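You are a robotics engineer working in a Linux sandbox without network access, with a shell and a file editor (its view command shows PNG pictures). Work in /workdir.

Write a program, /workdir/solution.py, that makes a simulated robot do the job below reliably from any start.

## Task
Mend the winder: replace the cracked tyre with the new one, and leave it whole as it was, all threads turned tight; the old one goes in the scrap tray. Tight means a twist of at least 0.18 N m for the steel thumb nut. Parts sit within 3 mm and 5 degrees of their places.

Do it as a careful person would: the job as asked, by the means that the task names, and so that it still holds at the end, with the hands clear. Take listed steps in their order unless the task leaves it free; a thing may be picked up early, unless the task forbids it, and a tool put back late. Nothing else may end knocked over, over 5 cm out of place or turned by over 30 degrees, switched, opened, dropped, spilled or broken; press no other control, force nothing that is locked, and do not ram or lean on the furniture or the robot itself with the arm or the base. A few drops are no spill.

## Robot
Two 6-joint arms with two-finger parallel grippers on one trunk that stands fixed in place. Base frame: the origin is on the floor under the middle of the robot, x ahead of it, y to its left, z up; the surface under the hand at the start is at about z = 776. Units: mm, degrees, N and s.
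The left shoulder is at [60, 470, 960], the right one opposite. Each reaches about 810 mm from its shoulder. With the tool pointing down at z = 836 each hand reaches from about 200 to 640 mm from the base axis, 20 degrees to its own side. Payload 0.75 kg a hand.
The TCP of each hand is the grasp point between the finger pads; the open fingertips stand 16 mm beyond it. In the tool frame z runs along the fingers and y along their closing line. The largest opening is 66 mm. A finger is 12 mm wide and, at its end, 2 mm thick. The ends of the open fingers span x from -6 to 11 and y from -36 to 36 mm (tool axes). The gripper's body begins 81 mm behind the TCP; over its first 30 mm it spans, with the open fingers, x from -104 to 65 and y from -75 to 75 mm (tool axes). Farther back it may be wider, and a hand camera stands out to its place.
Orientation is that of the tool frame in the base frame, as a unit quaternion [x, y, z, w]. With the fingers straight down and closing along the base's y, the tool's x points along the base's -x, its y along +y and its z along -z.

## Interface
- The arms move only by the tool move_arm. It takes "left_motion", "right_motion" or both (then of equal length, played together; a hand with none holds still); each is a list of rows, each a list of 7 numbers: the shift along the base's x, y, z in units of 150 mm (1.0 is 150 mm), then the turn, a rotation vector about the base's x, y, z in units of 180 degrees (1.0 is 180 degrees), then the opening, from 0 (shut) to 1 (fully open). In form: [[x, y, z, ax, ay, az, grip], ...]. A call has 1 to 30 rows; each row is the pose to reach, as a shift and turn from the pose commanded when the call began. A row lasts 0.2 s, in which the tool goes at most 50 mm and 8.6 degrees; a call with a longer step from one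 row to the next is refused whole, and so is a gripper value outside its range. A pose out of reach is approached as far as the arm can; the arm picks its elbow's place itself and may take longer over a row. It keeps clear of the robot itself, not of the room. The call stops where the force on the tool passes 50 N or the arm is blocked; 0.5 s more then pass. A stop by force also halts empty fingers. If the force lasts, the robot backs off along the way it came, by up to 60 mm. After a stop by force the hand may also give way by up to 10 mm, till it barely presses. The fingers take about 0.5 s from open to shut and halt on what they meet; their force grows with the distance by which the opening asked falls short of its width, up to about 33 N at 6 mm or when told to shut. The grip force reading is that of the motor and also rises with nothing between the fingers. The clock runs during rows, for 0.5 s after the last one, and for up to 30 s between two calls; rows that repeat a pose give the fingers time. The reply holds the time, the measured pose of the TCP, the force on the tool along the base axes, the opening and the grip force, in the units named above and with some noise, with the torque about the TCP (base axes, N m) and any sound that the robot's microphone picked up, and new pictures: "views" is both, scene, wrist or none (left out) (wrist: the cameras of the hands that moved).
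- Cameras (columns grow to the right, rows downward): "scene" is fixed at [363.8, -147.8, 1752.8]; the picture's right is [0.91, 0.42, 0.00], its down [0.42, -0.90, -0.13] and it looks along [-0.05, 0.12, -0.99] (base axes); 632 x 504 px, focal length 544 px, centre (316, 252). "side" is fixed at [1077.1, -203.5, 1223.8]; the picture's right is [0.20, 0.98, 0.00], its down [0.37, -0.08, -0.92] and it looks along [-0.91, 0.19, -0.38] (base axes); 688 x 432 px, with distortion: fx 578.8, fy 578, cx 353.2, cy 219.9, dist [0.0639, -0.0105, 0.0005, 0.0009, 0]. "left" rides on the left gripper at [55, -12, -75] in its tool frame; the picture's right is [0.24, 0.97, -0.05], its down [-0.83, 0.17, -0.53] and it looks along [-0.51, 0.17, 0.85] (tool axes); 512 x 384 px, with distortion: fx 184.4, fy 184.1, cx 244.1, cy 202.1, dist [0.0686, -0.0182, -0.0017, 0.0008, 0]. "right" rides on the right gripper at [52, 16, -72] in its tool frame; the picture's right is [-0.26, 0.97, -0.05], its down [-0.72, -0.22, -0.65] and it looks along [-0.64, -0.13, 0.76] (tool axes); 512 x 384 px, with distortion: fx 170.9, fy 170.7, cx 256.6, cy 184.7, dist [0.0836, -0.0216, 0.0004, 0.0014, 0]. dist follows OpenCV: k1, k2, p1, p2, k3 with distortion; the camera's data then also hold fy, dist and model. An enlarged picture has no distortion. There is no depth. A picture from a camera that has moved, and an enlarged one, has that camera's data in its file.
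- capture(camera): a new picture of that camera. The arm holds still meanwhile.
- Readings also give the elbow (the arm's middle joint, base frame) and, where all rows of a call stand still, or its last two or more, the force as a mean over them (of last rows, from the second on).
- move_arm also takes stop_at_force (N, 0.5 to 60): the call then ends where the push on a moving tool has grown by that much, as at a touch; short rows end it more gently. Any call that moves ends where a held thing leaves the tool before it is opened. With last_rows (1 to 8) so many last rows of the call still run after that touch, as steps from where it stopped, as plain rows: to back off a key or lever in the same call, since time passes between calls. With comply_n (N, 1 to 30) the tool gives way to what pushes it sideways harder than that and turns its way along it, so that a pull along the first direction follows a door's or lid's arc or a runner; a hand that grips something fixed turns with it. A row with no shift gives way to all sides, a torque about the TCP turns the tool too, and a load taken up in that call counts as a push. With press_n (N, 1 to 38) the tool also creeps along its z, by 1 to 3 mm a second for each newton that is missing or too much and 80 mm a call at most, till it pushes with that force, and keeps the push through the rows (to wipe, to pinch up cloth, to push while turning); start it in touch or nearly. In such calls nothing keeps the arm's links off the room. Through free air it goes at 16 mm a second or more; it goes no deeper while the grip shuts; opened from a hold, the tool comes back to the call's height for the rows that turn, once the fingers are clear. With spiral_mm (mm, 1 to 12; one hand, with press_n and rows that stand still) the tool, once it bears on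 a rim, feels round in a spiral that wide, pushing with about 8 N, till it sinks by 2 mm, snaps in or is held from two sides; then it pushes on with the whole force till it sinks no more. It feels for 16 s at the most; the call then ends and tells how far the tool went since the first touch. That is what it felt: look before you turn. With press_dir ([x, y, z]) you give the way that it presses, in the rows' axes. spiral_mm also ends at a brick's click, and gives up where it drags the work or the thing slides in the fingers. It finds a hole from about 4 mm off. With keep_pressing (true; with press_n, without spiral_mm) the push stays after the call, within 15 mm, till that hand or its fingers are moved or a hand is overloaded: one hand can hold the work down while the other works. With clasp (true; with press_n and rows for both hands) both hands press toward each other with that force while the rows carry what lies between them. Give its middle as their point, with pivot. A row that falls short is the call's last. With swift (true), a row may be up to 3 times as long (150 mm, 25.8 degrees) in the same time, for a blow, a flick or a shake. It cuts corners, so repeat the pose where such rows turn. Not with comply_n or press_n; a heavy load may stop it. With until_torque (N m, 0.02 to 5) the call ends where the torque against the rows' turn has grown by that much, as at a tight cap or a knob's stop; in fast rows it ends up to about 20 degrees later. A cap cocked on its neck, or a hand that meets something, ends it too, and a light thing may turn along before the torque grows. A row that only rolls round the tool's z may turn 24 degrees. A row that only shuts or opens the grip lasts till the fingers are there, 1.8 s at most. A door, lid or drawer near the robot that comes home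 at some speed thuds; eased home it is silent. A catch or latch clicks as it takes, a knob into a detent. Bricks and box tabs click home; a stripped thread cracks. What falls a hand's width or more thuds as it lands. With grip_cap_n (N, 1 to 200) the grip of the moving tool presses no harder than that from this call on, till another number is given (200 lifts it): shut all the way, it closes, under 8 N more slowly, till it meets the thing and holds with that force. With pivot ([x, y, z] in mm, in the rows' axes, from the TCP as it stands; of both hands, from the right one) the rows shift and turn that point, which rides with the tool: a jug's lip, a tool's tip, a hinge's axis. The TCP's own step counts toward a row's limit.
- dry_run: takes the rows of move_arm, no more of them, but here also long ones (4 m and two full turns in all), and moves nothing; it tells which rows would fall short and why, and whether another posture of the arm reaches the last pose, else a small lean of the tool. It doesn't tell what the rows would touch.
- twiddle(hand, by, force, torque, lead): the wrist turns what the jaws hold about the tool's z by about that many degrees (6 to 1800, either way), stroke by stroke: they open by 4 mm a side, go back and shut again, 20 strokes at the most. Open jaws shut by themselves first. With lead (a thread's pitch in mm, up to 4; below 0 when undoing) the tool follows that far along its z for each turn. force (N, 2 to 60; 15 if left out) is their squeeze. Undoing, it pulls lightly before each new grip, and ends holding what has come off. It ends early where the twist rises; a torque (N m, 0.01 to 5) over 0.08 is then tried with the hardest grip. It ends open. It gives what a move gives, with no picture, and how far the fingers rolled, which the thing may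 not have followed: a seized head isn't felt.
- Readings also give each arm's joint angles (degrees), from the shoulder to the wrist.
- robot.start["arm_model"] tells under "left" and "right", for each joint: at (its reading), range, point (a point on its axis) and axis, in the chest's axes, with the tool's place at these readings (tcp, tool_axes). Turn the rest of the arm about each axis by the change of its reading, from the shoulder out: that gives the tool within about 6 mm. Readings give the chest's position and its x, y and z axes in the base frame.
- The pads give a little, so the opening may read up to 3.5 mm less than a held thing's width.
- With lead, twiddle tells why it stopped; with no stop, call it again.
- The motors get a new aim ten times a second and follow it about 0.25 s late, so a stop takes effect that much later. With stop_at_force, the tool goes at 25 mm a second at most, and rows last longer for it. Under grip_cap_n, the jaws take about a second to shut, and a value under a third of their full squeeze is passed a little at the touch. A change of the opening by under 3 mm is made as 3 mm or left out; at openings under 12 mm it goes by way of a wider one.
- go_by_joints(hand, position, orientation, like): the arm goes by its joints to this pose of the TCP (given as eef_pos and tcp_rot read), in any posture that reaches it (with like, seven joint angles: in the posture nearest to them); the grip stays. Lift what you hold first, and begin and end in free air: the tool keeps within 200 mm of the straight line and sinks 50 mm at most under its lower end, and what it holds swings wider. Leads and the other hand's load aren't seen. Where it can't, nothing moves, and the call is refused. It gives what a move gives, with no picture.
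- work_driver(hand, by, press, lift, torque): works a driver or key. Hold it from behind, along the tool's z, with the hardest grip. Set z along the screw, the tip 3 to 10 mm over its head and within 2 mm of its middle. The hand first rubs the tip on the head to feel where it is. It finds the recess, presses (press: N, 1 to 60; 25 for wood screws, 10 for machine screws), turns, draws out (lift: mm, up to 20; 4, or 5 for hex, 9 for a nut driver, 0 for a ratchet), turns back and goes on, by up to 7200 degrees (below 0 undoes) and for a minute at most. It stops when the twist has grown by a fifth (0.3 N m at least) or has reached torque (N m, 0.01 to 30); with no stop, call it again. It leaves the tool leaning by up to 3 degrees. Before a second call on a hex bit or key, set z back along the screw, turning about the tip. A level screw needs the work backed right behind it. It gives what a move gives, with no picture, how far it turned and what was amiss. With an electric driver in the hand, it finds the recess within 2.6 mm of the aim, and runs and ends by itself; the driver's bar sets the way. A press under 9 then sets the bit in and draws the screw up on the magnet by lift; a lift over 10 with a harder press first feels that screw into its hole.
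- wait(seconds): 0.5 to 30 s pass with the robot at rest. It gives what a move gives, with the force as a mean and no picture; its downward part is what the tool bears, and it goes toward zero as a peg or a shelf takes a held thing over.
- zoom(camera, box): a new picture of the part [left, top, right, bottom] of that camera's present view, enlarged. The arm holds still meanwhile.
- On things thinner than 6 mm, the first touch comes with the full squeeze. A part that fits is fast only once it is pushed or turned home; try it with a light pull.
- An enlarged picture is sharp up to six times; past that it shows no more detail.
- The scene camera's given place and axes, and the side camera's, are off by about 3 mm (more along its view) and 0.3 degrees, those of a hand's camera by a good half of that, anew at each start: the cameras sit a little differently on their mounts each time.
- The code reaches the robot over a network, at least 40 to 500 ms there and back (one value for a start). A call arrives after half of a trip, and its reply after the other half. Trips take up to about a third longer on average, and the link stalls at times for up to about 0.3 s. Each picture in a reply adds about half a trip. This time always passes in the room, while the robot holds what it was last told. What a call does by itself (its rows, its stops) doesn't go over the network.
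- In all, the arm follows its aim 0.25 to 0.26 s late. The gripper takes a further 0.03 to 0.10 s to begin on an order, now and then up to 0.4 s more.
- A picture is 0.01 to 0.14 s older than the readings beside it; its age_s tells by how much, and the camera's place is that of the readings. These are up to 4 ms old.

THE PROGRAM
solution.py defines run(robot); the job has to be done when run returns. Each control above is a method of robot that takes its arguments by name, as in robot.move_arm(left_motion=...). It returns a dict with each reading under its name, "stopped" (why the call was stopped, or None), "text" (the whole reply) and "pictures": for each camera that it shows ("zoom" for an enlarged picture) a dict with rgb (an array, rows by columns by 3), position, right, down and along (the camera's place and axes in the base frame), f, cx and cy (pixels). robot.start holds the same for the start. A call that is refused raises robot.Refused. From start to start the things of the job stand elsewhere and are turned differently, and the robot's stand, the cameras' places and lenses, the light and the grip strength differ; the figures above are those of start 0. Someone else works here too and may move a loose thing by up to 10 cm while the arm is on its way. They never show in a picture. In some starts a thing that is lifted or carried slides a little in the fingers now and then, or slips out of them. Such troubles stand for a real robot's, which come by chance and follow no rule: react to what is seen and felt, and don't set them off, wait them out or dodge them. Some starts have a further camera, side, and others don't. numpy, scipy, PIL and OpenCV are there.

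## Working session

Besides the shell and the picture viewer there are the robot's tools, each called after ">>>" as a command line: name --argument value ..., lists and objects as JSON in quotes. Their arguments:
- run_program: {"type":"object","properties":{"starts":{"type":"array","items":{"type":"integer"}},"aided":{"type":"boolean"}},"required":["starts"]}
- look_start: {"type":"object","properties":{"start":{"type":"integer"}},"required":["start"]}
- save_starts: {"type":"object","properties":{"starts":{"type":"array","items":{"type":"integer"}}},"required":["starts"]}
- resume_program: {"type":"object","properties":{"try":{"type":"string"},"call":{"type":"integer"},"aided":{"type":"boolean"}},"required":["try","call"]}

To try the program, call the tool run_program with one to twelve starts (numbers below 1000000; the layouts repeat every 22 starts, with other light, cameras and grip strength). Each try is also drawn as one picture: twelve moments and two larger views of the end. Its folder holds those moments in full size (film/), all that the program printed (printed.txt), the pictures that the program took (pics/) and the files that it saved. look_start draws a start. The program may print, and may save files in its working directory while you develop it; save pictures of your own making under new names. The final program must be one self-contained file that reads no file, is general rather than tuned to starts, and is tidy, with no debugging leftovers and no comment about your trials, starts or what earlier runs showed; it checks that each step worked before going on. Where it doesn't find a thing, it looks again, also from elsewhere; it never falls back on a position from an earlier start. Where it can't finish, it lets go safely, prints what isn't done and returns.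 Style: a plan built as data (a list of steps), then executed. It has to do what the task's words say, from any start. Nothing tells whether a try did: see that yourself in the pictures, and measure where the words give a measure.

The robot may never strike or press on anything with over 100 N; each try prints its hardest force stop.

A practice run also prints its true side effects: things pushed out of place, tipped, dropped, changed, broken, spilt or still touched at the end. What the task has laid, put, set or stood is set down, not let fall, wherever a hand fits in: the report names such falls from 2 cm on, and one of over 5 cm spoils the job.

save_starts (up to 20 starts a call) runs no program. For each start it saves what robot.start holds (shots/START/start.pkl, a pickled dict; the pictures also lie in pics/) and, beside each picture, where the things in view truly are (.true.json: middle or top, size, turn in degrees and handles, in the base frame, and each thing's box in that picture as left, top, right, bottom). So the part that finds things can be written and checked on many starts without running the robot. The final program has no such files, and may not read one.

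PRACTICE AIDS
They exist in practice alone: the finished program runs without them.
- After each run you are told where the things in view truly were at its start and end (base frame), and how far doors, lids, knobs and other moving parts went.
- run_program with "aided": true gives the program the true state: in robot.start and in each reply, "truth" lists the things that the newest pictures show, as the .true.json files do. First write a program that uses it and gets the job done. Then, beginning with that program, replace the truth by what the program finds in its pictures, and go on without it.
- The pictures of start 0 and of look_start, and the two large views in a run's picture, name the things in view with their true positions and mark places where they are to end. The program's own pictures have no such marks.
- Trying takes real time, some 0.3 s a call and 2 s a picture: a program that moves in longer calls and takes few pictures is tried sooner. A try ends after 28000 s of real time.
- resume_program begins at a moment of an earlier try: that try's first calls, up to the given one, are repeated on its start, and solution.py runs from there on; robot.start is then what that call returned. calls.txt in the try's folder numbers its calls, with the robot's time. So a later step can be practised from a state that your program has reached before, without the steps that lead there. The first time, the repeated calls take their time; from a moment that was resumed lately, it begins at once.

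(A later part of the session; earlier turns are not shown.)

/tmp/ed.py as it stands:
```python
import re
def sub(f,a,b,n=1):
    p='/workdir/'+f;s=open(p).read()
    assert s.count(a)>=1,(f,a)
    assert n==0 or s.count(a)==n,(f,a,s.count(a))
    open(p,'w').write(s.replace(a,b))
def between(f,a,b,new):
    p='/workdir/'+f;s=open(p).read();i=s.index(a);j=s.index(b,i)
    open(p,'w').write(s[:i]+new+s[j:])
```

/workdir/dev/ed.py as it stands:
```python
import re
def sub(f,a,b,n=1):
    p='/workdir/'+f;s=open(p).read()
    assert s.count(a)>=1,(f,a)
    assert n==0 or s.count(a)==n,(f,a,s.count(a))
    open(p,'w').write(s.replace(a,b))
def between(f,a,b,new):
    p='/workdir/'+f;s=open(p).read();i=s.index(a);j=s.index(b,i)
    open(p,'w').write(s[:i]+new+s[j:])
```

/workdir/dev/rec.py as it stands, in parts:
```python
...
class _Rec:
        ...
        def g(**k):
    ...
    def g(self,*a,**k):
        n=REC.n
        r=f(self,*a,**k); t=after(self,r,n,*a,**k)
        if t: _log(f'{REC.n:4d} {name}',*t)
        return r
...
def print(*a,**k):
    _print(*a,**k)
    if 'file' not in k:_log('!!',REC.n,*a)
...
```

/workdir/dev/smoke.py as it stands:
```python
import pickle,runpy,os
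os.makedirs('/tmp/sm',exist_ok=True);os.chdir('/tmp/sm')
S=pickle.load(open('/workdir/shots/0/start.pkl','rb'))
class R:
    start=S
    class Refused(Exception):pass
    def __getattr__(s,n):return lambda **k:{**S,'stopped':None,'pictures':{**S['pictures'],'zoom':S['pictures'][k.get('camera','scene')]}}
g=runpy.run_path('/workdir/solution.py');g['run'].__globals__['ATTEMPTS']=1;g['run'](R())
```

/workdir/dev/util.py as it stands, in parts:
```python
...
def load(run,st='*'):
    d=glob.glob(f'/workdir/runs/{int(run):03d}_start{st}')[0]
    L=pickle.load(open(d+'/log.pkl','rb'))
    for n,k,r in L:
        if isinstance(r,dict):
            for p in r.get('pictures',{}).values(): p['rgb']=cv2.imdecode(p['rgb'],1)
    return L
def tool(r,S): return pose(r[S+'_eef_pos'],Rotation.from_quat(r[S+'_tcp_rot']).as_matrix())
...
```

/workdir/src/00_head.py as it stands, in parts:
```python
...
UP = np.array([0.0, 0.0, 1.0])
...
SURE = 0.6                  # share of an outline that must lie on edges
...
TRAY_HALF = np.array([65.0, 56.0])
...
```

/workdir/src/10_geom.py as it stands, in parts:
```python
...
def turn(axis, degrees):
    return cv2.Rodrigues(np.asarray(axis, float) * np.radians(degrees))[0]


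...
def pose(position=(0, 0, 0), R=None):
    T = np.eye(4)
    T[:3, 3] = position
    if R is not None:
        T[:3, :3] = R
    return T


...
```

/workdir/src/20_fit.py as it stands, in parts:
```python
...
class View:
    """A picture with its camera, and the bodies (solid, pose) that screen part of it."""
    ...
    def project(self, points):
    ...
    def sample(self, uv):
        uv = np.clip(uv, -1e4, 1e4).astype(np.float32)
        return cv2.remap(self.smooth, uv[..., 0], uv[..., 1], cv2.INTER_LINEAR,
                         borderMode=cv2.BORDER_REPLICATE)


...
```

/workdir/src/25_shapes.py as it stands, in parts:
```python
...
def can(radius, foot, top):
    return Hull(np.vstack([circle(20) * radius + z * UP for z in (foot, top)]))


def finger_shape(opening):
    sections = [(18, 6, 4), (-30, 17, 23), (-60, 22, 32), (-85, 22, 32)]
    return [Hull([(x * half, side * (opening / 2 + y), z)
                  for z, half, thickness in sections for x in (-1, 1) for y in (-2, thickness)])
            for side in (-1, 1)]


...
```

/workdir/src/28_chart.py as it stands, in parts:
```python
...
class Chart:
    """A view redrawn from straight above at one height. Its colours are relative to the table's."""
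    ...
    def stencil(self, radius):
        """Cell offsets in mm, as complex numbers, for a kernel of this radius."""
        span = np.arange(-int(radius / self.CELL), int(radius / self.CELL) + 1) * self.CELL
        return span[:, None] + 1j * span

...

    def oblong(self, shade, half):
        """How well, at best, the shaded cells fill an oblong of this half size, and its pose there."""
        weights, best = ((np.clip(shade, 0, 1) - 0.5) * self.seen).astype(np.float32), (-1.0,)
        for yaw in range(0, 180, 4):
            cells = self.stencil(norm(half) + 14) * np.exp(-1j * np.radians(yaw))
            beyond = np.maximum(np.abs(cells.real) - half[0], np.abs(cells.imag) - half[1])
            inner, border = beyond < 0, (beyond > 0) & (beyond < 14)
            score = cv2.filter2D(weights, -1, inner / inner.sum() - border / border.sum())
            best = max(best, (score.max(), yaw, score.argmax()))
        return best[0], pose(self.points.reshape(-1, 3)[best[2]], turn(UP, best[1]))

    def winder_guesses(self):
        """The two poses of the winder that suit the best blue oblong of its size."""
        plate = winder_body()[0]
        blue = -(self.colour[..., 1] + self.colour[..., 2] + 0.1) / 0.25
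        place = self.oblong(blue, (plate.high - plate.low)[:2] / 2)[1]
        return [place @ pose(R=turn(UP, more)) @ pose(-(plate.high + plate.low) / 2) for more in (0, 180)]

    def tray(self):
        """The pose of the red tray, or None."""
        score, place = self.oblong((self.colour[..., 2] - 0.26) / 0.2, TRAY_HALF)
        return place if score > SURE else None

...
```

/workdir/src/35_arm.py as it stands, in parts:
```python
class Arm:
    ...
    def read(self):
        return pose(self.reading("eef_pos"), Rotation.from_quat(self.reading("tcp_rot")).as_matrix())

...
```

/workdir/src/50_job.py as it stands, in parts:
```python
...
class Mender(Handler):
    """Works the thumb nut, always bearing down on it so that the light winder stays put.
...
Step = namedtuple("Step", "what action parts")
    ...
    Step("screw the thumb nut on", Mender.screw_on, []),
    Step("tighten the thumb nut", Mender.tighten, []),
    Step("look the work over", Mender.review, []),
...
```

```bash
cd /workdir && cat > /tmp/e.py <<'EOF'
exec(open('/workdir/dev/ed.py').read())
sub('src/28_chart.py','inner, border = beyond < 0, (beyond > 0) & (beyond < 14)','inner, border = np.clip(-beyond / 8, 0, 1), np.clip(beyond / 8, 0, 1) * (beyond < 14)')
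EOF
python3 /tmp/e.py
cat > /tmp/a.py <<'EOF'
import sys;sys.path.insert(0,'/workdir/dev')
from util import *
def pic(p):
    j=json.load(open(p+'.json'));j['rgb']=cv2.imread(p+'.png')[:,:,::-1];return j
j=pic('/workdir/runs/020_start15/pics/303_right')
L=pickle.load(open('/workdir/runs/020_start15/log.pkl','rb'));T=tool(L[264][2],'right')
v=View(j,[(f,T) for f in finger_shape(44)]+[(can(30,-5,16),T@pose((5.8,0,20.2))@pose(R=T[:3,:3].T))])
c=Chart(v,788);print(c.table,c.oblong((c.colour[..., 2] - 0.26) / 0.2, TRAY_HALF))
cv2.imwrite('/workdir/m.png',cv2.resize((v.sample(v.project(c.points))*c.seen[...,None])[:,:,::-1],None,fx=2,fy=2))
E=[]
for s in range(0,22):
    T=json.load(open(glob.glob(f'/workdir/shots/{s}/pics/*scene.true.json')[0]))
    T={x['name']:x for x in (T if isinstance(T,list) else T.get('things',T))}
    S=pickle.load(open(f'/workdir/shots/{s}/start.pkl','rb'))
    z=T['table bobbin winder']['centre'][2]-33
    c=Chart(View(S['pictures']['scene']),z+16);sc,t=c.oblong((c.colour[..., 2] - 0.26) / 0.2, TRAY_HALF);g=c.winder_guesses()
    print(s,'%.2f'%sc,t[:2,3]-T['scrap tray']['centre'][:2],(g[0]+g[1])[:2,3]/2-T['table bobbin winder']['centre'][:2],end=' | ')
EOF
python3 /tmp/a.py
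```

```text
[4.96 0.18 0.07] (np.float32(0.37823096), array([[  -0.91,   -0.41,    0.  ,  464.  ],
       [   0.41,   -0.91,    0.  , -114.  ],
       [   0.  ,    0.  ,    1.  ,  788.  ],
       [   0.  ,    0.  ,    0.  ,    1.  ]]))
0 0.95 [ 2. -2.] [3. 0.] | 1 0.99 [ 2. -8.] [ 3. -7.] | 2 0.91 [ 3. -2.] [ 3. -2.] | 3 0.92 [0. 5.] [-1.  3.] | 4 0.91 [-1.  2.] [4. 0.] | 5 0.78 [  1. -11.] [  0. -11.] | 6 0.91 [0. 5.] [  1. -32.] | 7 0.96 [6. 4.] [7. 3.] | 8 0.97 [1. 3.] [6. 5.] | 9 0.99 [6. 6.] [7. 4.] | 10 0.42 [9. 4.] [9. 0.] | 11 0.98 [-9. -2.] [-9. -4.] | 12 0.94 [ 0. -2.] [ 0. -1.] | 13 0.75 [ 5. -1.] [2. 1.] | 14 0.82 [  2. -11.] [ 0. -5.] | 15 0.95 [-3.  2.] [-6.  2.] | 16 0.90 [-1.  1.] [0. 3.] | 17 0.91 [7. 4.] [10.  5.] | 18 0.82 [ 0. -1.] [2. 0.] | 19 0.95 [0. 2.] [0. 2.] | 20 0.96 [11. -2.] [11.  0.] | 21 1.00 [-4.  1.] [-1.  0.] | [ WARN:0@0.687] global loadsave.cpp:1063 imwrite_ Unsupported depth image for selected encoder is fallbacked to CV_8U.
```

View /workdir/m.png

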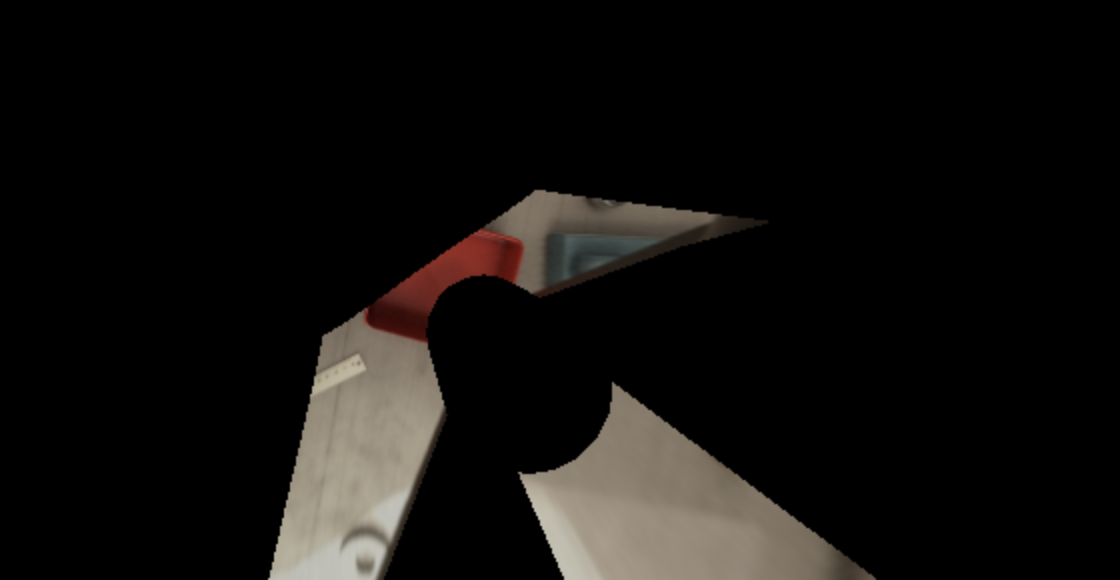

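```bash
cd /workdir && cat > /tmp/e.py <<'EOF'
exec(open('/workdir/dev/ed.py').read())
between('src/28_chart.py','    def oblong','    def winder_guesses','''    def oblong(self, shade, half):
        """The pose of the oblong of this half size that the shaded cells fill best, and how well they do."""
        weights, fits = ((np.clip(shade, 0, 1) - 0.5) * self.seen).astype(np.float32), []
        for yaw in range(0, 180, 4):
            cells = self.stencil(norm(half) + 14) * np.exp(-1j * np.radians(yaw))
            beyond = np.maximum(np.abs(cells.real) - half[0], np.abs(cells.imag) - half[1])
            inner, border = np.clip(-beyond / 8, 0, 1), np.clip(beyond / 8, 0, 1) * (beyond < 14)
            kernel = inner / inner.sum() - border / border.sum()
            scores = cv2.filter2D(weights, -1, kernel)
            fits.append((scores.max(), yaw, scores.argmax(), kernel))
        score, yaw, cell, kernel = max(fits)
        in_view = cv2.filter2D(self.seen / 2, -1, np.abs(kernel)).flat[cell]
        return pose(self.points.reshape(-1, 3)[cell], turn(UP, yaw)), score / max(in_view, 0.25)

''')
sub('src/28_chart.py','[:2] / 2)[1]','[:2] / 2)[0]')
sub('src/28_chart.py','score, place = self.oblong(','place, score = self.oblong(')
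sub('src/28_chart.py','if score > SURE else None','if score > SURE + 0.1 else None')
sub('src/50_job.py','''    Step("tighten the thumb nut"''','''    Step("keep the winder in its place", Mender.slide_back, []),
    Step("tighten the thumb nut"''')
sub('dev/tplot.py','(8,9,1','(9,10,1')
sub('dev/tight.py','frm=8','frm=9')
EOF
python3 /tmp/e.py; ./build.sh; python3 dev/smoke.py | tail -2
cat > dev/sum.py <<'EOF'
# sum.py RUNNO : one line per start
import sys,glob,re,pickle,numpy as np
for d in sorted(glob.glob(f'/workdir/runs/{int(sys.argv[1]):03d}_start*'),key=lambda d:int(d.split('start')[-1])):
    tr=open(d+'/trace.txt').read()
    W=[(np.array(eval(a)),float(b)) for a,b in re.findall(r'truth table bobbin winder (\[.*?\]) (\S+)',tr)]
    st=[int(x) for x in re.findall(r'== \d+ .* call (\d+)',tr)]
    print(d.split('/')[-1],'calls',np.diff(st),'drift',[int(np.linalg.norm(w[0]-W[0][0])) for w in W[1:2]+W[7:10]],W and W[-1][1]-W[0][1],'cpu',sum(map(int,re.findall(r'cpu (\d+)',tr))))
    for l in tr.split('\n'):
        if (l.startswith('!!') and 'is mended' not in l) or 'SOUND' in l or 'REFUSED' in l or 'INJECT' in l or ('STOP' in l and 'torque grew' not in l):print('     ',l.strip()[:170])
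EOF
```

```text
unscrew the thumb nut: the winder is not where it was
Not done: unscrew the thumb nut; lay the thumb nut aside; lay the clamp disc aside; put the cracked tyre in the scrap tray; fit the new tyre; put the clamp disc back; screw the thumb nut on; keep the winder in its place; tighten the thumb nut; look the work over
```

>>> run_program --starts '[10,11,13,14,15,16,17,18,19,20,21,24]' --aided true

```text
start 10: the program ran to its end; ended at 729 s after 513 calls; force stops 0; side effects: none; picture: runs/021_start10/film.png
truly, at the start (base frame, mm): table bobbin winder middle [349.0, 26.0, 810.0], turned -90.0 degrees; new tyre middle [458.0, -172.0, 792.0], turned 70.0 degrees; brass clamp disc middle [349.0, 15.0, 830.0], turned -90.0 degrees; steel thumb nut middle [349.0, 15.0, 841.0], turned -90.0 degrees; cracked tyre middle [349.0, 15.0, 821.0], turned -90.0 degrees; scrap top [389.0, 234.0, 783.0], turned 72.0 degrees; scrap tray middle [389.0, 234.0, 790.0], turned 72.0 degrees; spare tyre board middle [430.0, -194.0, 783.0], turned -93.0 degrees; steel ruler middle [627.0, -361.0, 779.0], turned 129.0 degrees; steel washer middle [703.0, -20.0, 781.0], turned 122.0 degrees
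truly, at the end (base frame, mm): table bobbin winder middle [341.0, 44.0, 810.0], turned -92.0 degrees; new tyre middle [341.0, 33.0, 821.0], turned 130.0 degrees; brass clamp disc middle [340.0, 32.0, 830.0], turned -141.0 degrees; steel thumb nut middle [340.0, 33.0, 841.0], turned -44.0 degrees; cracked tyre middle [390.0, 233.0, 788.0], turned -68.0 degrees; scrap top [389.0, 234.0, 783.0], turned 72.0 degrees; scrap tray middle [389.0, 234.0, 790.0], turned 72.0 degrees; spare tyre board middle [431.0, -197.0, 783.0], turned -93.0 degrees; tailors chalk middle [654.0, -535.0, 782.0], turned -89.0 degrees; steel ruler middle [627.0, -361.0, 779.0], turned 129.0 degrees
truly, parts that move: iron heat dial turns from 0 (shut) to 270 (open) degrees: 0 at the start, 0 to 0 on the way, 0 at the end
The thumb nut holds 0.36 N m.
The winder is mended.

start 11: the program ran to its end; ended at 585 s after 539 calls; force stops 0; side effects: none; picture: runs/021_start11/film.png
truly, at the start (base frame, mm): table bobbin winder middle [405.0, -138.0, 823.0], turned -99.0 degrees; new tyre middle [461.0, 95.0, 802.0], turned -138.0 degrees; brass clamp disc middle [403.0, -150.0, 844.0], turned -99.0 degrees; steel thumb nut middle [403.0, -150.0, 856.0], turned -99.0 degrees; cracked tyre middle [403.0, -150.0, 834.0], turned -99.0 degrees; scrap top [403.0, -350.0, 793.0], turned -79.0 degrees; spare tyre board middle [493.0, 65.0, 793.0], turned -80.0 degrees; scrap tray middle [403.0, -350.0, 800.0], turned -79.0 degrees; steel ruler middle [602.0, -525.0, 790.0], turned 126.0 degrees
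truly, at the end (base frame, mm): table bobbin winder middle [399.0, -144.0, 823.0], turned -100.0 degrees; new tyre middle [397.0, -155.0, 834.0], turned -130.0 degrees; brass clamp disc middle [397.0, -156.0, 844.0], turned -92.0 degrees; steel thumb nut middle [397.0, -156.0, 855.0], turned -132.0 degrees; cracked tyre middle [402.0, -350.0, 799.0], turned -123.0 degrees; scrap top [404.0, -350.0, 793.0], turned -79.0 degrees; scrap tray middle [404.0, -350.0, 800.0], turned -79.0 degrees; steel ruler middle [602.0, -525.0, 790.0], turned 126.0 degrees; tailors chalk middle [533.0, -745.0, 793.0], turned -45.0 degrees
The thumb nut holds 0.42 N m.
The winder is mended.

start 13: the program ran to its end; ended at 576 s after 496 calls; force stops 0; side effects: none; picture: runs/021_start13/film.png
truly, at the start (base frame, mm): table bobbin winder middle [422.0, -1.0, 821.0], turned -104.0 degrees; new tyre middle [577.0, 179.0, 800.0], turned 111.0 degrees; brass clamp disc middle [419.0, -12.0, 841.0], turned -104.0 degrees; steel thumb nut middle [419.0, -12.0, 852.0], turned -104.0 degrees; cracked tyre middle [419.0, -12.0, 832.0], turned -104.0 degrees; scrap top [453.0, -225.0, 791.0], turned -101.0 degrees; spare tyre board middle [575.0, 142.0, 791.0], turned -103.0 degrees; scrap tray middle [453.0, -225.0, 798.0], turned -101.0 degrees
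truly, at the end (base frame, mm): table bobbin winder middle [415.0, -14.0, 821.0], turned -104.0 degrees; new tyre middle [412.0, -25.0, 832.0], turned 34.0 degrees; brass clamp disc middle [411.0, -25.0, 841.0], turned 40.0 degrees; steel thumb nut middle [412.0, -26.0, 852.0], turned -142.0 degrees; cracked tyre middle [453.0, -226.0, 797.0], turned -124.0 degrees; scrap top [454.0, -225.0, 792.0], turned -101.0 degrees; steel ruler middle [615.0, -466.0, 788.0], turned 114.0 degrees; scrap tray middle [454.0, -225.0, 798.0], turned -101.0 degrees; tailors chalk middle [609.0, -728.0, 791.0], turned -52.0 degrees; dotted cloth strip middle [460.0, -879.0, 788.0], its own corners [[396.0, -966.0, 788.0], [462.0, -984.0, 789.0], [520.0, -792.0, 788.0], [454.0, -774.0, 788.0]], 100% lying open
The thumb nut holds 0.41 N m.
The winder is mended.

start 14: the program ran to its end; ended at 906 s after 640 calls; force stops 0; side effects: none; picture: runs/021_start14/film.png
truly, at the start (base frame, mm): table bobbin winder middle [476.0, -51.0, 811.0], turned -88.0 degrees; new tyre middle [382.0, 61.0, 792.0], turned -47.0 degrees; brass clamp disc middle [477.0, -62.0, 831.0], turned -88.0 degrees; steel thumb nut middle [477.0, -62.0, 841.0], turned -88.0 degrees; cracked tyre middle [477.0, -62.0, 821.0], turned -88.0 degrees; scrap top [394.0, -299.0, 783.0], turned -67.0 degrees; spare tyre board middle [377.0, 104.0, 783.0], turned -63.0 degrees; scrap tray middle [394.0, -299.0, 790.0], turned -67.0 degrees; steel washer middle [691.0, -139.0, 781.0], turned 121.0 degrees; steel ruler middle [606.0, -478.0, 780.0], turned 128.0 degrees; steel washer middle [713.0, -305.0, 781.0], turned 51.0 degrees
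truly, at the end (base frame, mm): table bobbin winder middle [477.0, -54.0, 811.0], turned -89.0 degrees; new tyre middle [478.0, -65.0, 821.0], turned -53.0 degrees; brass clamp disc middle [478.0, -64.0, 830.0], turned 55.0 degrees; steel thumb nut middle [477.0, -65.0, 841.0], turned -17.0 degrees; cracked tyre middle [391.0, -300.0, 788.0], turned -101.0 degrees; scrap top [394.0, -299.0, 783.0], turned -67.0 degrees; paper ball middle [286.0, 636.0, 791.0], turned -38.0 degrees; scrap tray middle [394.0, -299.0, 790.0], turned -67.0 degrees; steel ruler middle [606.0, -478.0, 780.0], turned 128.0 degrees; tailors chalk middle [594.0, -677.0, 783.0], turned -83.0 degrees; iron middle [671.0, 626.0, 857.0], turned 18.0 degrees; silicone iron rest middle [670.0, 626.0, 782.0], turned -72.0 degrees
truly, parts that move: iron heat dial turns from 0 (shut) to 270 (open) degrees: 0 at the start, 0 to 0 on the way, 0 at the end
The thumb nut holds 0.32 N m.
The winder is mended.

start 15: the program ran to its end; ended at 701 s after 404 calls; force stops 0; side effects: none; picture: runs/021_start15/film.png
truly, at the start (base frame, mm): table bobbin winder middle [476.0, 76.0, 804.0], turned -85.0 degrees; new tyre middle [582.0, 181.0, 785.0], turned 131.0 degrees; brass clamp disc middle [477.0, 64.0, 824.0], turned -85.0 degrees; steel thumb nut middle [477.0, 64.0, 835.0], turned -85.0 degrees; cracked tyre middle [477.0, 64.0, 815.0], turned -85.0 degrees; scrap top [461.0, -124.0, 776.0], turned -104.0 degrees; scrap tray middle [461.0, -124.0, 784.0], turned -104.0 degrees; spare tyre board middle [609.0, 232.0, 776.0], turned -87.0 degrees; steel ruler middle [634.0, -347.0, 773.0], turned 117.0 degrees
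truly, at the end (base frame, mm): table bobbin winder middle [471.0, 80.0, 804.0], turned -89.0 degrees; new tyre middle [471.0, 69.0, 815.0], turned -45.0 degrees; brass clamp disc middle [502.0, 236.0, 776.0], turned -63.0 degrees; steel thumb nut middle [375.0, 54.0, 779.0], turned -107.0 degrees; cracked tyre middle [478.0, -125.0, 782.0], turned -79.0 degrees; scrap top [462.0, -123.0, 776.0], turned -104.0 degrees; tailors chalk middle [587.0, -636.0, 776.0], turned -125.0 degrees; dotted cloth strip middle [501.0, -768.0, 773.0], its own corners [[441.0, -857.0, 773.0], [508.0, -872.0, 773.0], [556.0, -678.0, 773.0], [489.0, -663.0, 773.0]], 100% lying open; paper ball middle [529.0, 808.0, 784.0], turned -49.0 degrees; start key middle [671.0, -746.0, 958.0], slid to -0.0 (shut 0.0, open 3.0); steel ruler middle [634.0, -347.0, 773.0], turned 117.0 degrees
truly, parts that move: start key slides from 0 (shut) to 3 (open) mm: -0 at the start, -0 to -0 on the way, -0 at the end
put the clamp disc back: the clamp disc is not where it was
put the clamp disc back: the clamp disc is not where it was
put the clamp disc back: the clamp disc is not where it was
put the clamp disc back: the clamp disc is not where it was
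put the clamp disc back: the clamp disc is not where it was
put the clamp disc back: the clamp disc is not where it was
put the clamp disc back: the clamp disc is not where it was
put the clamp disc back: the clamp disc is not where it was
Not done: put the clamp disc back; screw the thumb nut on; keep the winder in its place; tighten the thumb nut; look the work over

start 16: the program ran to its end; ended at 542 s after 473 calls; force stops 9, the hardest at 50 N; side effects: bw scrap was pushed out of place; bw nut is still touched; bw base hangs over the edge; picture: runs/021_start16/film.png
truly, at the start (base frame, mm): table bobbin winder middle [432.0, 23.0, 815.0], turned -105.0 degrees; new tyre middle [481.0, -206.0, 795.0], turned -80.0 degrees; brass clamp disc middle [429.0, 11.0, 836.0], turned -105.0 degrees; steel thumb nut middle [429.0, 11.0, 848.0], turned -105.0 degrees; cracked tyre middle [429.0, 11.0, 827.0], turned -105.0 degrees; scrap top [507.0, 247.0, 786.0], turned 95.0 degrees; spare tyre board middle [480.0, -217.0, 786.0], turned 96.0 degrees; scrap tray middle [507.0, 247.0, 792.0], turned 95.0 degrees
truly, at the end (base frame, mm): table bobbin winder middle [360.0, 183.0, 815.0], turned -94.0 degrees; new tyre middle [359.0, 171.0, 827.0], turned 102.0 degrees; brass clamp disc middle [359.0, 171.0, 837.0], turned -20.0 degrees; steel thumb nut middle [359.0, 171.0, 854.0], turned -78.0 degrees; cracked tyre middle [522.0, 329.0, 791.0], turned -132.0 degrees; scrap top [522.0, 329.0, 786.0], turned 39.0 degrees; scrap tray middle [522.0, 329.0, 792.0], turned 39.0 degrees; tailors chalk middle [622.0, -638.0, 785.0], turned -40.0 degrees; spare tyre board middle [477.0, -219.0, 786.0], turned 96.0 degrees
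screw the thumb nut on: the thread didn't take
screw the thumb nut on: something has been put on the free place
screw the thumb nut on: the left arm was stopped in row 6 (left hand): the force on the tool passed its limit at 50 N (the readings are from after the stop); the commanded pose is now the measured one
screw the thumb nut on: something has been put on the free place
screw the thumb nut on: the left arm was stopped in row 7 (left hand): the force on the tool passed its limit at 50 N (the readings are from after the stop); the commanded pose is now the measured one
screw the thumb nut on: the left arm was stopped in row 5 (left hand): the force on the tool passed its limit at 50 N (the readings are from after the stop); the commanded pose is now the measured one
screw the thumb nut on: something has been put on the free place
screw the thumb nut on: the left arm was stopped in row 7 (left hand): the force on the tool passed its limit at 50 N (the readings are from after the stop); the commanded pose is now the measured one
take the hands clear: the left arm was stopped in row 5 (left hand): the force on the tool passed its limit at 50 N (the readings are from after the stop); the commanded pose is now the measured one
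take the hands clear: something has been put on the free place
take the hands clear: the left arm was stopped in row 6 (left hand): the force on the tool passed its limit at 50 N (the readings are from after the stop); the commanded pose is now the measured one
take the hands clear: the left arm was stopped in row 6 (left hand): the force on the tool passed its limit at 50 N (the readings are from after the stop); the commanded pose is now the measured one
take the hands clear: something has been put on the free place
take the hands clear: the left arm was stopped in row 7 (left hand): the force on the tool passed its limit at 50 N (the readings are from after the stop); the commanded pose is now the measured one
take the hands clear: something has been put on the free place
take the hands clear: the left arm was stopped in row 7 (left hand): the force on the tool passed its limit at 50 N (the readings are from after the stop); the commanded pose is now the measured one
Not done: screw the thumb nut on; keep the winder in its place; tighten the thumb nut; look the work over

start 17: the program ran to its end; ended at 694 s after 523 calls; force stops 0; side effects: none; picture: runs/021_start17/film.png
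truly, at the start (base frame, mm): table bobbin winder middle [416.0, -3.0, 805.0], turned -84.0 degrees; new tyre middle [546.0, -243.0, 786.0], turned 105.0 degrees; brass clamp disc middle [418.0, -14.0, 825.0], turned -84.0 degrees; steel thumb nut middle [418.0, -14.0, 836.0], turned -84.0 degrees; cracked tyre middle [418.0, -14.0, 816.0], turned -84.0 degrees; scrap top [461.0, 234.0, 777.0], turned -71.0 degrees; scrap tray middle [461.0, 234.0, 785.0], turned -71.0 degrees; spare tyre board middle [545.0, -242.0, 777.0], turned -68.0 degrees
truly, at the end (base frame, mm): table bobbin winder middle [411.0, -17.0, 805.0], turned -86.0 degrees; new tyre middle [411.0, -27.0, 816.0], turned -152.0 degrees; brass clamp disc middle [411.0, -28.0, 825.0], turned 116.0 degrees; steel thumb nut middle [411.0, -28.0, 836.0], turned -153.0 degrees; cracked tyre middle [463.0, 232.0, 782.0], turned -60.0 degrees; scrap top [461.0, 234.0, 777.0], turned -71.0 degrees; scrap tray middle [461.0, 234.0, 785.0], turned -71.0 degrees; spare tyre board middle [547.0, -241.0, 777.0], turned -67.0 degrees
truly, parts that move: iron heat dial turns from 0 (shut) to 270 (open) degrees: 0 at the start, 0 to 0 on the way, 0 at the end
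The thumb nut holds 0.43 N m.
The winder is mended.

start 18: the program ran to its end; ended at 857 s after 733 calls; force stops 0; side effects: none; picture: runs/021_start18/film.png
truly, at the start (base frame, mm): table bobbin winder middle [446.0, 44.0, 817.0], turned -121.0 degrees; new tyre middle [402.0, 277.0, 796.0], turned 123.0 degrees; brass clamp disc middle [440.0, 34.0, 838.0], turned -121.0 degrees; steel thumb nut middle [440.0, 34.0, 849.0], turned -121.0 degrees; cracked tyre middle [440.0, 34.0, 828.0], turned -121.0 degrees; scrap top [396.0, -143.0, 787.0], turned -124.0 degrees; scrap tray middle [396.0, -143.0, 794.0], turned -124.0 degrees; spare tyre board middle [396.0, 276.0, 787.0], turned -92.0 degrees
truly, at the end (base frame, mm): table bobbin winder middle [438.0, 47.0, 817.0], turned -129.0 degrees; new tyre middle [431.0, 37.0, 828.0], turned 68.0 degrees; brass clamp disc middle [431.0, 37.0, 838.0], turned -122.0 degrees; steel thumb nut middle [431.0, 37.0, 849.0], turned -44.0 degrees; cracked tyre middle [394.0, -150.0, 792.0], turned -138.0 degrees; scrap top [397.0, -143.0, 787.0], turned -124.0 degrees; spare tyre board middle [396.0, 276.0, 787.0], turned -92.0 degrees; tailors chalk middle [635.0, -573.0, 786.0], turned -62.0 degrees; steel ruler middle [597.0, -353.0, 783.0], turned 128.0 degrees; dotted cloth strip middle [543.0, -791.0, 784.0], its own corners [[501.0, -890.0, 784.0], [570.0, -893.0, 784.0], [581.0, -693.0, 784.0], [512.0, -690.0, 784.0]], 100% lying open; scrap tray middle [397.0, -143.0, 794.0], turned -124.0 degrees; pressing mat middle [691.0, 461.0, 789.0], turned -89.0 degrees
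tighten the thumb nut: the thumb nut doesn't get tight
The thumb nut holds 0.35 N m.
The winder is mended.

start 19: the program ran to its end; ended at 877 s after 618 calls; force stops 0; side effects: none; picture: runs/021_start19/film.png
truly, at the start (base frame, mm): table bobbin winder middle [408.0, -20.0, 805.0], turned -68.0 degrees; new tyre middle [397.0, -257.0, 785.0], turned -8.0 degrees; brass clamp disc middle [412.0, -31.0, 827.0], turned -68.0 degrees; steel thumb nut middle [412.0, -31.0, 838.0], turned -68.0 degrees; cracked tyre middle [412.0, -31.0, 817.0], turned -68.0 degrees; scrap top [396.0, 204.0, 775.0], turned 101.0 degrees; spare tyre board middle [411.0, -205.0, 775.0], turned 87.0 degrees; scrap tray middle [396.0, 204.0, 782.0], turned 101.0 degrees
truly, at the end (base frame, mm): table bobbin winder middle [404.0, -29.0, 805.0], turned -70.0 degrees; new tyre middle [407.0, -40.0, 817.0], turned 31.0 degrees; brass clamp disc middle [408.0, -39.0, 826.0], turned 120.0 degrees; steel thumb nut middle [408.0, -40.0, 838.0], turned 110.0 degrees; cracked tyre middle [396.0, 203.0, 781.0], turned -53.0 degrees; scrap top [396.0, 204.0, 775.0], turned 101.0 degrees; tailors chalk middle [604.0, -598.0, 775.0], turned -74.0 degrees; scrap tray middle [396.0, 204.0, 782.0], turned 101.0 degrees; spare tyre board middle [411.0, -205.0, 775.0], turned 87.0 degrees; steel ruler middle [623.0, -412.0, 772.0], turned 130.0 degrees; dotted tie cloth middle [664.0, 402.0, 784.0], its own corners [[510.0, 511.0, 784.0], [525.0, 289.0, 784.0], [804.0, 303.0, 784.0], [790.0, 525.0, 787.0]], 100% lying open
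truly, parts that move: iron heat dial turns from 0 (shut) to 270 (open) degrees: 0 at the start, 0 to 0 on the way, 0 at the end
put the clamp disc back: the clamp disc is not where it was
put the clamp disc back: the clamp disc is not where it was
put the clamp disc back: the clamp disc is not where it was
The thumb nut holds 0.39 N m.
The winder is mended.

start 20: the program ran to its end; ended at 619 s after 493 calls; force stops 0; side effects: none; picture: runs/021_start20/film.png
truly, at the start (base frame, mm): table bobbin winder middle [453.0, -70.0, 819.0], turned -85.0 degrees; new tyre middle [532.0, 179.0, 799.0], turned -99.0 degrees; brass clamp disc middle [454.0, -81.0, 840.0], turned -85.0 degrees; steel thumb nut middle [454.0, -81.0, 851.0], turned -85.0 degrees; cracked tyre middle [454.0, -81.0, 830.0], turned -85.0 degrees; scrap top [501.0, -266.0, 790.0], turned -88.0 degrees; scrap tray middle [501.0, -266.0, 797.0], turned -88.0 degrees; spare tyre board middle [510.0, 140.0, 790.0], turned -72.0 degrees
truly, at the end (base frame, mm): table bobbin winder middle [449.0, -74.0, 819.0], turned -85.0 degrees; new tyre middle [450.0, -86.0, 830.0], turned -126.0 degrees; brass clamp disc middle [450.0, -86.0, 840.0], turned -85.0 degrees; steel thumb nut middle [450.0, -86.0, 851.0], turned 152.0 degrees; cracked tyre middle [499.0, -265.0, 795.0], turned -104.0 degrees; scrap top [501.0, -265.0, 790.0], turned -88.0 degrees; scrap tray middle [501.0, -265.0, 797.0], turned -88.0 degrees
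The thumb nut holds 0.40 N m.
The winder is mended.

start 21: the program ran to its end; ended at 1198 s after 890 calls; force stops 0; side effects: none; picture: runs/021_start21/film.png
truly, at the start (base frame, mm): table bobbin winder middle [433.0, 62.0, 806.0], turned -99.0 degrees; new tyre middle [523.0, 223.0, 787.0], turned 28.0 degrees; brass clamp disc middle [432.0, 50.0, 826.0], turned -99.0 degrees; steel thumb nut middle [432.0, 50.0, 837.0], turned -99.0 degrees; cracked tyre middle [432.0, 50.0, 817.0], turned -99.0 degrees; scrap top [526.0, -179.0, 778.0], turned -81.0 degrees; scrap tray middle [526.0, -179.0, 785.0], turned -81.0 degrees; spare tyre board middle [508.0, 235.0, 778.0], turned -120.0 degrees
truly, at the end (base frame, mm): table bobbin winder middle [424.0, 77.0, 806.0], turned -105.0 degrees; new tyre middle [421.0, 66.0, 817.0], turned 74.0 degrees; brass clamp disc middle [421.0, 66.0, 826.0], turned -171.0 degrees; steel thumb nut middle [421.0, 66.0, 837.0], turned 0.0 degrees; cracked tyre middle [526.0, -176.0, 783.0], turned -127.0 degrees; scrap top [526.0, -178.0, 778.0], turned -81.0 degrees; paper ball middle [332.0, 735.0, 786.0], turned -34.0 degrees; spare tyre board middle [508.0, 235.0, 778.0], turned -120.0 degrees
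tighten the thumb nut: the thumb nut doesn't get tight
tighten the thumb nut: the thumb nut doesn't get tight
The thumb nut holds 0.28 N m.
The winder is mended.

start 24: the program ran to its end; ended at 699 s after 550 calls; force stops 0; side effects: none; picture: runs/021_start24/film.png
truly, at the start (base frame, mm): table bobbin winder middle [461.0, -22.0, 812.0], turned -104.0 degrees; new tyre middle [469.0, -190.0, 792.0], turned -176.0 degrees; brass clamp disc middle [458.0, -33.0, 832.0], turned -104.0 degrees; steel thumb nut middle [458.0, -33.0, 844.0], turned -104.0 degrees; cracked tyre middle [458.0, -33.0, 823.0], turned -104.0 degrees; scrap top [521.0, 194.0, 783.0], turned -106.0 degrees; spare tyre board middle [472.0, -250.0, 783.0], turned -119.0 degrees; scrap tray middle [521.0, 194.0, 791.0], turned -106.0 degrees; steel ruler middle [657.0, -423.0, 779.0], turned 121.0 degrees
truly, at the end (base frame, mm): table bobbin winder middle [456.0, -30.0, 812.0], turned -103.0 degrees; new tyre middle [453.0, -41.0, 823.0], turned 136.0 degrees; brass clamp disc middle [453.0, -42.0, 832.0], turned -84.0 degrees; steel thumb nut middle [453.0, -41.0, 843.0], turned -106.0 degrees; cracked tyre middle [528.0, 190.0, 788.0], turned -82.0 degrees; scrap top [523.0, 193.0, 783.0], turned -106.0 degrees; spare tyre board middle [472.0, -250.0, 783.0], turned -119.0 degrees; tailors chalk middle [600.0, -712.0, 783.0], turned -107.0 degrees; steel ruler middle [657.0, -423.0, 779.0], turned 121.0 degrees
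screw the thumb nut on: the fingers missed the thumb nut
The thumb nut holds 0.37 N m.
The winder is mended.
```

```bash
cd /workdir && python3 dev/sum.py 21 | grep -v "^   " ; sed -n '/== 7 /,/== 11 /p' runs/021_start16/trace.txt | cut -c1-160 | awk '/set_grip/{f=1} f' | sed -n '1,48p'
```

```text
021_start10 calls [ 12 112  15  43  40  55  50  98   0  79   9] drift [6, 17, 17, 19] -2.0 cpu 39
021_start11 calls [ 13 130  16  45  44  49  43 151   0  40   8] drift [7, 8, 8, 8] -1.0 cpu 45
021_start13 calls [ 12 128  15  41  35  52  49 130   0  25   9] drift [7, 15, 15, 14] 0.0 cpu 43
021_start14 calls [ 13 156  17  43  40  45  48 175  13  81   9] drift [15, 22, 2, 3] -1.0 cpu 49
021_start15 calls [ 13 143  16  41  49  55  84] drift [6, 6] -4.0 cpu 67
021_start16 calls [ 12 136  16  46  40  62  53  75] drift [13, 185, 176] 11.0 cpu 36
021_start17 calls [ 12 135  18  44  50  45  51 139   0  20   9] drift [9, 13, 13, 14] -2.0 cpu 40
021_start18 calls [ 13 164  16  42  49  58  47 121   0 214   9] drift [7, 7, 7, 8] -8.0 cpu 45
021_start19 calls [ 13 165  17  56  42  51  94 121   0  50   9] drift [8, 8, 8, 9] -2.0 cpu 63
021_start20 calls [ 13 136  16  44  42  50  47 111   0  25   9] drift [5, 5, 5, 5] 0.0 cpu 38
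021_start21 calls [ 13 140  17  43  49  46  49 112   0 412   9] drift [8, 11, 11, 17] -6.0 cpu 47
021_start24 calls [ 13 139  17  45  49  51  50 127   0  50   9] drift [7, 9, 9, 9] 1.0 cpu 41
 382 set_grip l [-21.6 165.7  17.9] tilt [-2.   3.4] j6 11 F[ 8.1 -7.1  0.2] tw -0.02 w 24.2 sp 154 33.0
 383 travel miss [ 0.1 -0.8  1.9 -0.2  0.1 -0.2] l [-21.7 166.5 102.1] tilt [-1.9  3.6] j6 11 F[-0.3  1.8 -9.1] tw 0.06 w 24.2 sp 139
 385 travel miss [ 1.5 -0.3  1.8 -0.3 -0.3  0.1] l [ -1.9   2.4 102.2] tilt [ 1.  -2.7] j6 160 F[-15.7  21.3  -3.4] tw -0.02 w 24.2 sp 33
 386    fit#92 sight 0.89 n250 moved [-0.7 -0.1  0.3] [ 0.1  0.2 -0.1]
 386 sight err [ 0.   0.  -1.5 -1.6  0.7  0. ] W [417.5  19.7 781.3] -108.8
 387    fit#93 inspect_load 0.87 n54 moved [ 0.6 -0.3 -0.1] [ 0.  -0.7 -0. ]
 387 inspect_load in hand [ 0.3 -0.  20. ] [3.1 0.4] [-1.9  0.5 81.9] tilt [-0.6 -0.2]
 388 travel miss [ 0.6  0.1  1.5 -0.2 -0.   0.2] l [-0.9  1.2 93.6] tilt [ 0.6 -2.8] j6 160 F[-18.1  20.2  -3.8] tw 0.02 w 24.2 sp 32
 388 settle 0 calls miss [ 0.6  0.1  1.5 -0.2 -0.   0.2] l [-0.9  1.2 93.6] tilt [ 0.6 -2.8] j6 160 F[-18.1  20.2  -3.8] tw 0.02 w 24.2 sp 32
 389    fit#94 sight 0.89 n231 moved [ 0.3 -0.1 -0.4] [-0.  0.  0.]
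 389 sight err [ 0.   0.  -1.1 -1.6  0.7  0. ] W [417.4  19.5 781.3] -108.7
 390    fit#95 sight 0.90 n231 moved [-0.  0.  0.] [ 0. -0.  0.]
 390 sight err [ 0.   0.  -1.2 -1.6  0.6  0. ] W [417.4  19.5 781.3] -108.7
 391    fit#96 inspect_load 0.88 n54 moved [ 0.  -0.  -0.1] [ 0.1 -0.1 -0. ]
 391 inspect_load in hand [ 0.3 -0.  20.1] [3.1 0.4] [-0.5  0.2 73.9] tilt [-0.1 -0.3]
 393 settle 2 calls miss [-0.5  0.6 -0.3  0.2  0.3  0. ] l [ 0.2  0.7 90.2] tilt [ 0.9 -3.3] j6 160 F[ 10.6 -14.7   1.7] tw -0.01 w 24.2 sp 33
 394    fit#97 sight 0.91 n220 moved [-0.3  0.2  0.2] [-0.1 -0.  -0. ]
 394 sight err [ 0.   0.  -1.4 -1.5  0.7  0. ] W [417.7  19.8 781.3] -108.8
 395    fit#98 inspect_load 0.88 n54 moved [-0.1 -0.   0.1] [-0.1 -0.1  0. ]
 395 inspect_load in hand [ 0.3 -0.1 20. ] [3.  0.5] [ 0.4 -1.  70. ] tilt [-0.4  0.2]
 400 settle 5 calls miss [ 0.3 -0.4  0.7 -0.  -0.  -0.1] l [-0.6  1.8 88.7] tilt [ 0.4 -3. ] j6 160 F[-0.2  0.  -3.5] tw 0.00 w 24.2 sp 34
 407 creep 7 calls left 10.5 l [ 1.1  0.2 84.2] tilt [ 1.  -3.4] j6 160 F[ 15.  -18.7  13.9] tw 0.01 w 24.2 sp 34
 408    fit#99 sight 0.91 n218 moved [ 0.1 -0.2 -0.3] [ 0.2 -0.  -0.1]
 408 sight err [ 0.   0.  -1.1 -1.6  0.6  0. ] W [417.4  19.5 781.3] -108.9
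 409    fit#100 inspect_load 0.86 n54 moved [ 0. -0. -0.] [-0.  -0.4  0. ]
 409 inspect_load in hand [ 0.3 -0.1 20. ] [2.9 0.9] [ 1.9 -1.1 64.5] tilt [-0.9  0.6]
 410 bear 4.0 l [ 1.3  0.6 84.5] tilt [ 0.8 -3.8] j6 160 F[-3.3  3.9 10.9] tw 0.02 w 24.2 sp 35
 411 roll 319 l [-2.   2.5 79.4] tilt [ 0.  -2.7] j6 -160 F[-3.6  4.   7.7] tw 0.07 w 23.8 sp 34
 412    fit#101 sight 0.88 n302 moved [-1.  -0.4 -0.1] [-0.2 -0.1  0.5]
 412 sight err [ 0.   0.  -1.  -1.6  0.8  0. ] W [417.2  20.9 781.3] -108.4
 413    fit#102 inspect_load 0.85 n49 moved [ 2.   0.3 -0.4] [ 1.7  1.8 -0.1]
 413 inspect_load in hand [-1.8  0.2 20.4] [5.3 1.4] [-3.4  1.  59.1] tilt [ 3.9 -1.4]
!! 413 screw the thumb nut on: the thread didn't take
 414 travel miss [ 2.7 -3.9 14.2 -1.5 -1.1 -0.1] l [-4.5  5.  89.8] tilt [-1.2 -1. ] j6 -159 F[-10.2  12.2 -20.5] tw -0.00 w 23.8 sp 31
 416 travel miss [ 4.5 -1.  22.2 -1.5 -2.2  0.6] l [-28.1 165.5  81.8] tilt [-5.2  6. ] j6 2 F[ 20.8 -21.6 -18.2] tw -0.10 w 23.8 sp 135
!! 417 screw the thumb nut on: something has been put on the free place
 418 travel miss [ 5.2 -4.9 18.8 -1.6 -1.6  0.1] l [-33.3 170.4  85.2] tilt [-6.8  7.6] j6 2 F[ -0.4   1.4 -25.5] tw -0.04 w 23.8 sp 134
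      STOP stopped in row 6 (left hand): the force on the tool passed its limit at 50 N (the readings are from after the stop); the commanded pose is now the me
!! 419 screw the thumb nut on: the left arm was stopped in row 6 (left hand): the force on the tool passed its limit at 50 N (the readings are from after the st
 421 travel miss [ 4.9 -1.9 14.8 -0.9 -1.9  0.3] l [-68.  257.8  89.2] tilt [-12.7   9.3] j6 7 F[ -0.8  -0.8 -25.2] tw -0.07 w 23.8 sp 193
 422 travel miss [ 4.   0.9 11.   0.3 -2.2  0.4] l [-121.1  495.2  207.7] tilt [-2.2 -0.3] j6 1 F[  2.6   0.1 -24.8] tw -0.02 w 23.8 sp 270
 425 travel miss [ 4.  -5.3 17.7 -1.7 -1.4 -0.1] l [-27.6  35.9  86.3] tilt [-4.3  6.3] j6 9 F[-18.4  23.8 -15.1] tw -0.01 w 23.8 sp 43
!! 426 screw the thumb nut on: something has been put on the free place
 427 travel miss [ 2.9 -3.6 15.4 -1.3 -1.   0.1] l [-30.5  39.5  88.6] tilt [-5.3  7.5] j6 9 F[ -7.4   7.8 -20.9] tw -0.00 w 23.8 sp 42
      STOP stopped in row 7 (left hand): the force on the tool passed its limit at 50 N (the readings are from after the stop); the commanded pose is now the me
!! 428 screw the thumb nut on: the left arm was stopped in row 7 (left hand): the force on the tool passed its limit at 50 N (the readings are from after the st
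 430 travel miss [ 3.6 -3.  17.4 -1.6 -1.5  0.1] l [-60.2 152.6  86.6] tilt [-9.6 10.4] j6 16 F[ -1.8   0.8 -24.3] tw 0.02 w 23.8 sp 128
      STOP stopped in row 5 (left hand): the force on the tool passed its limit at 50 N (the readings are from after the stop); the commanded pose is now the me
```

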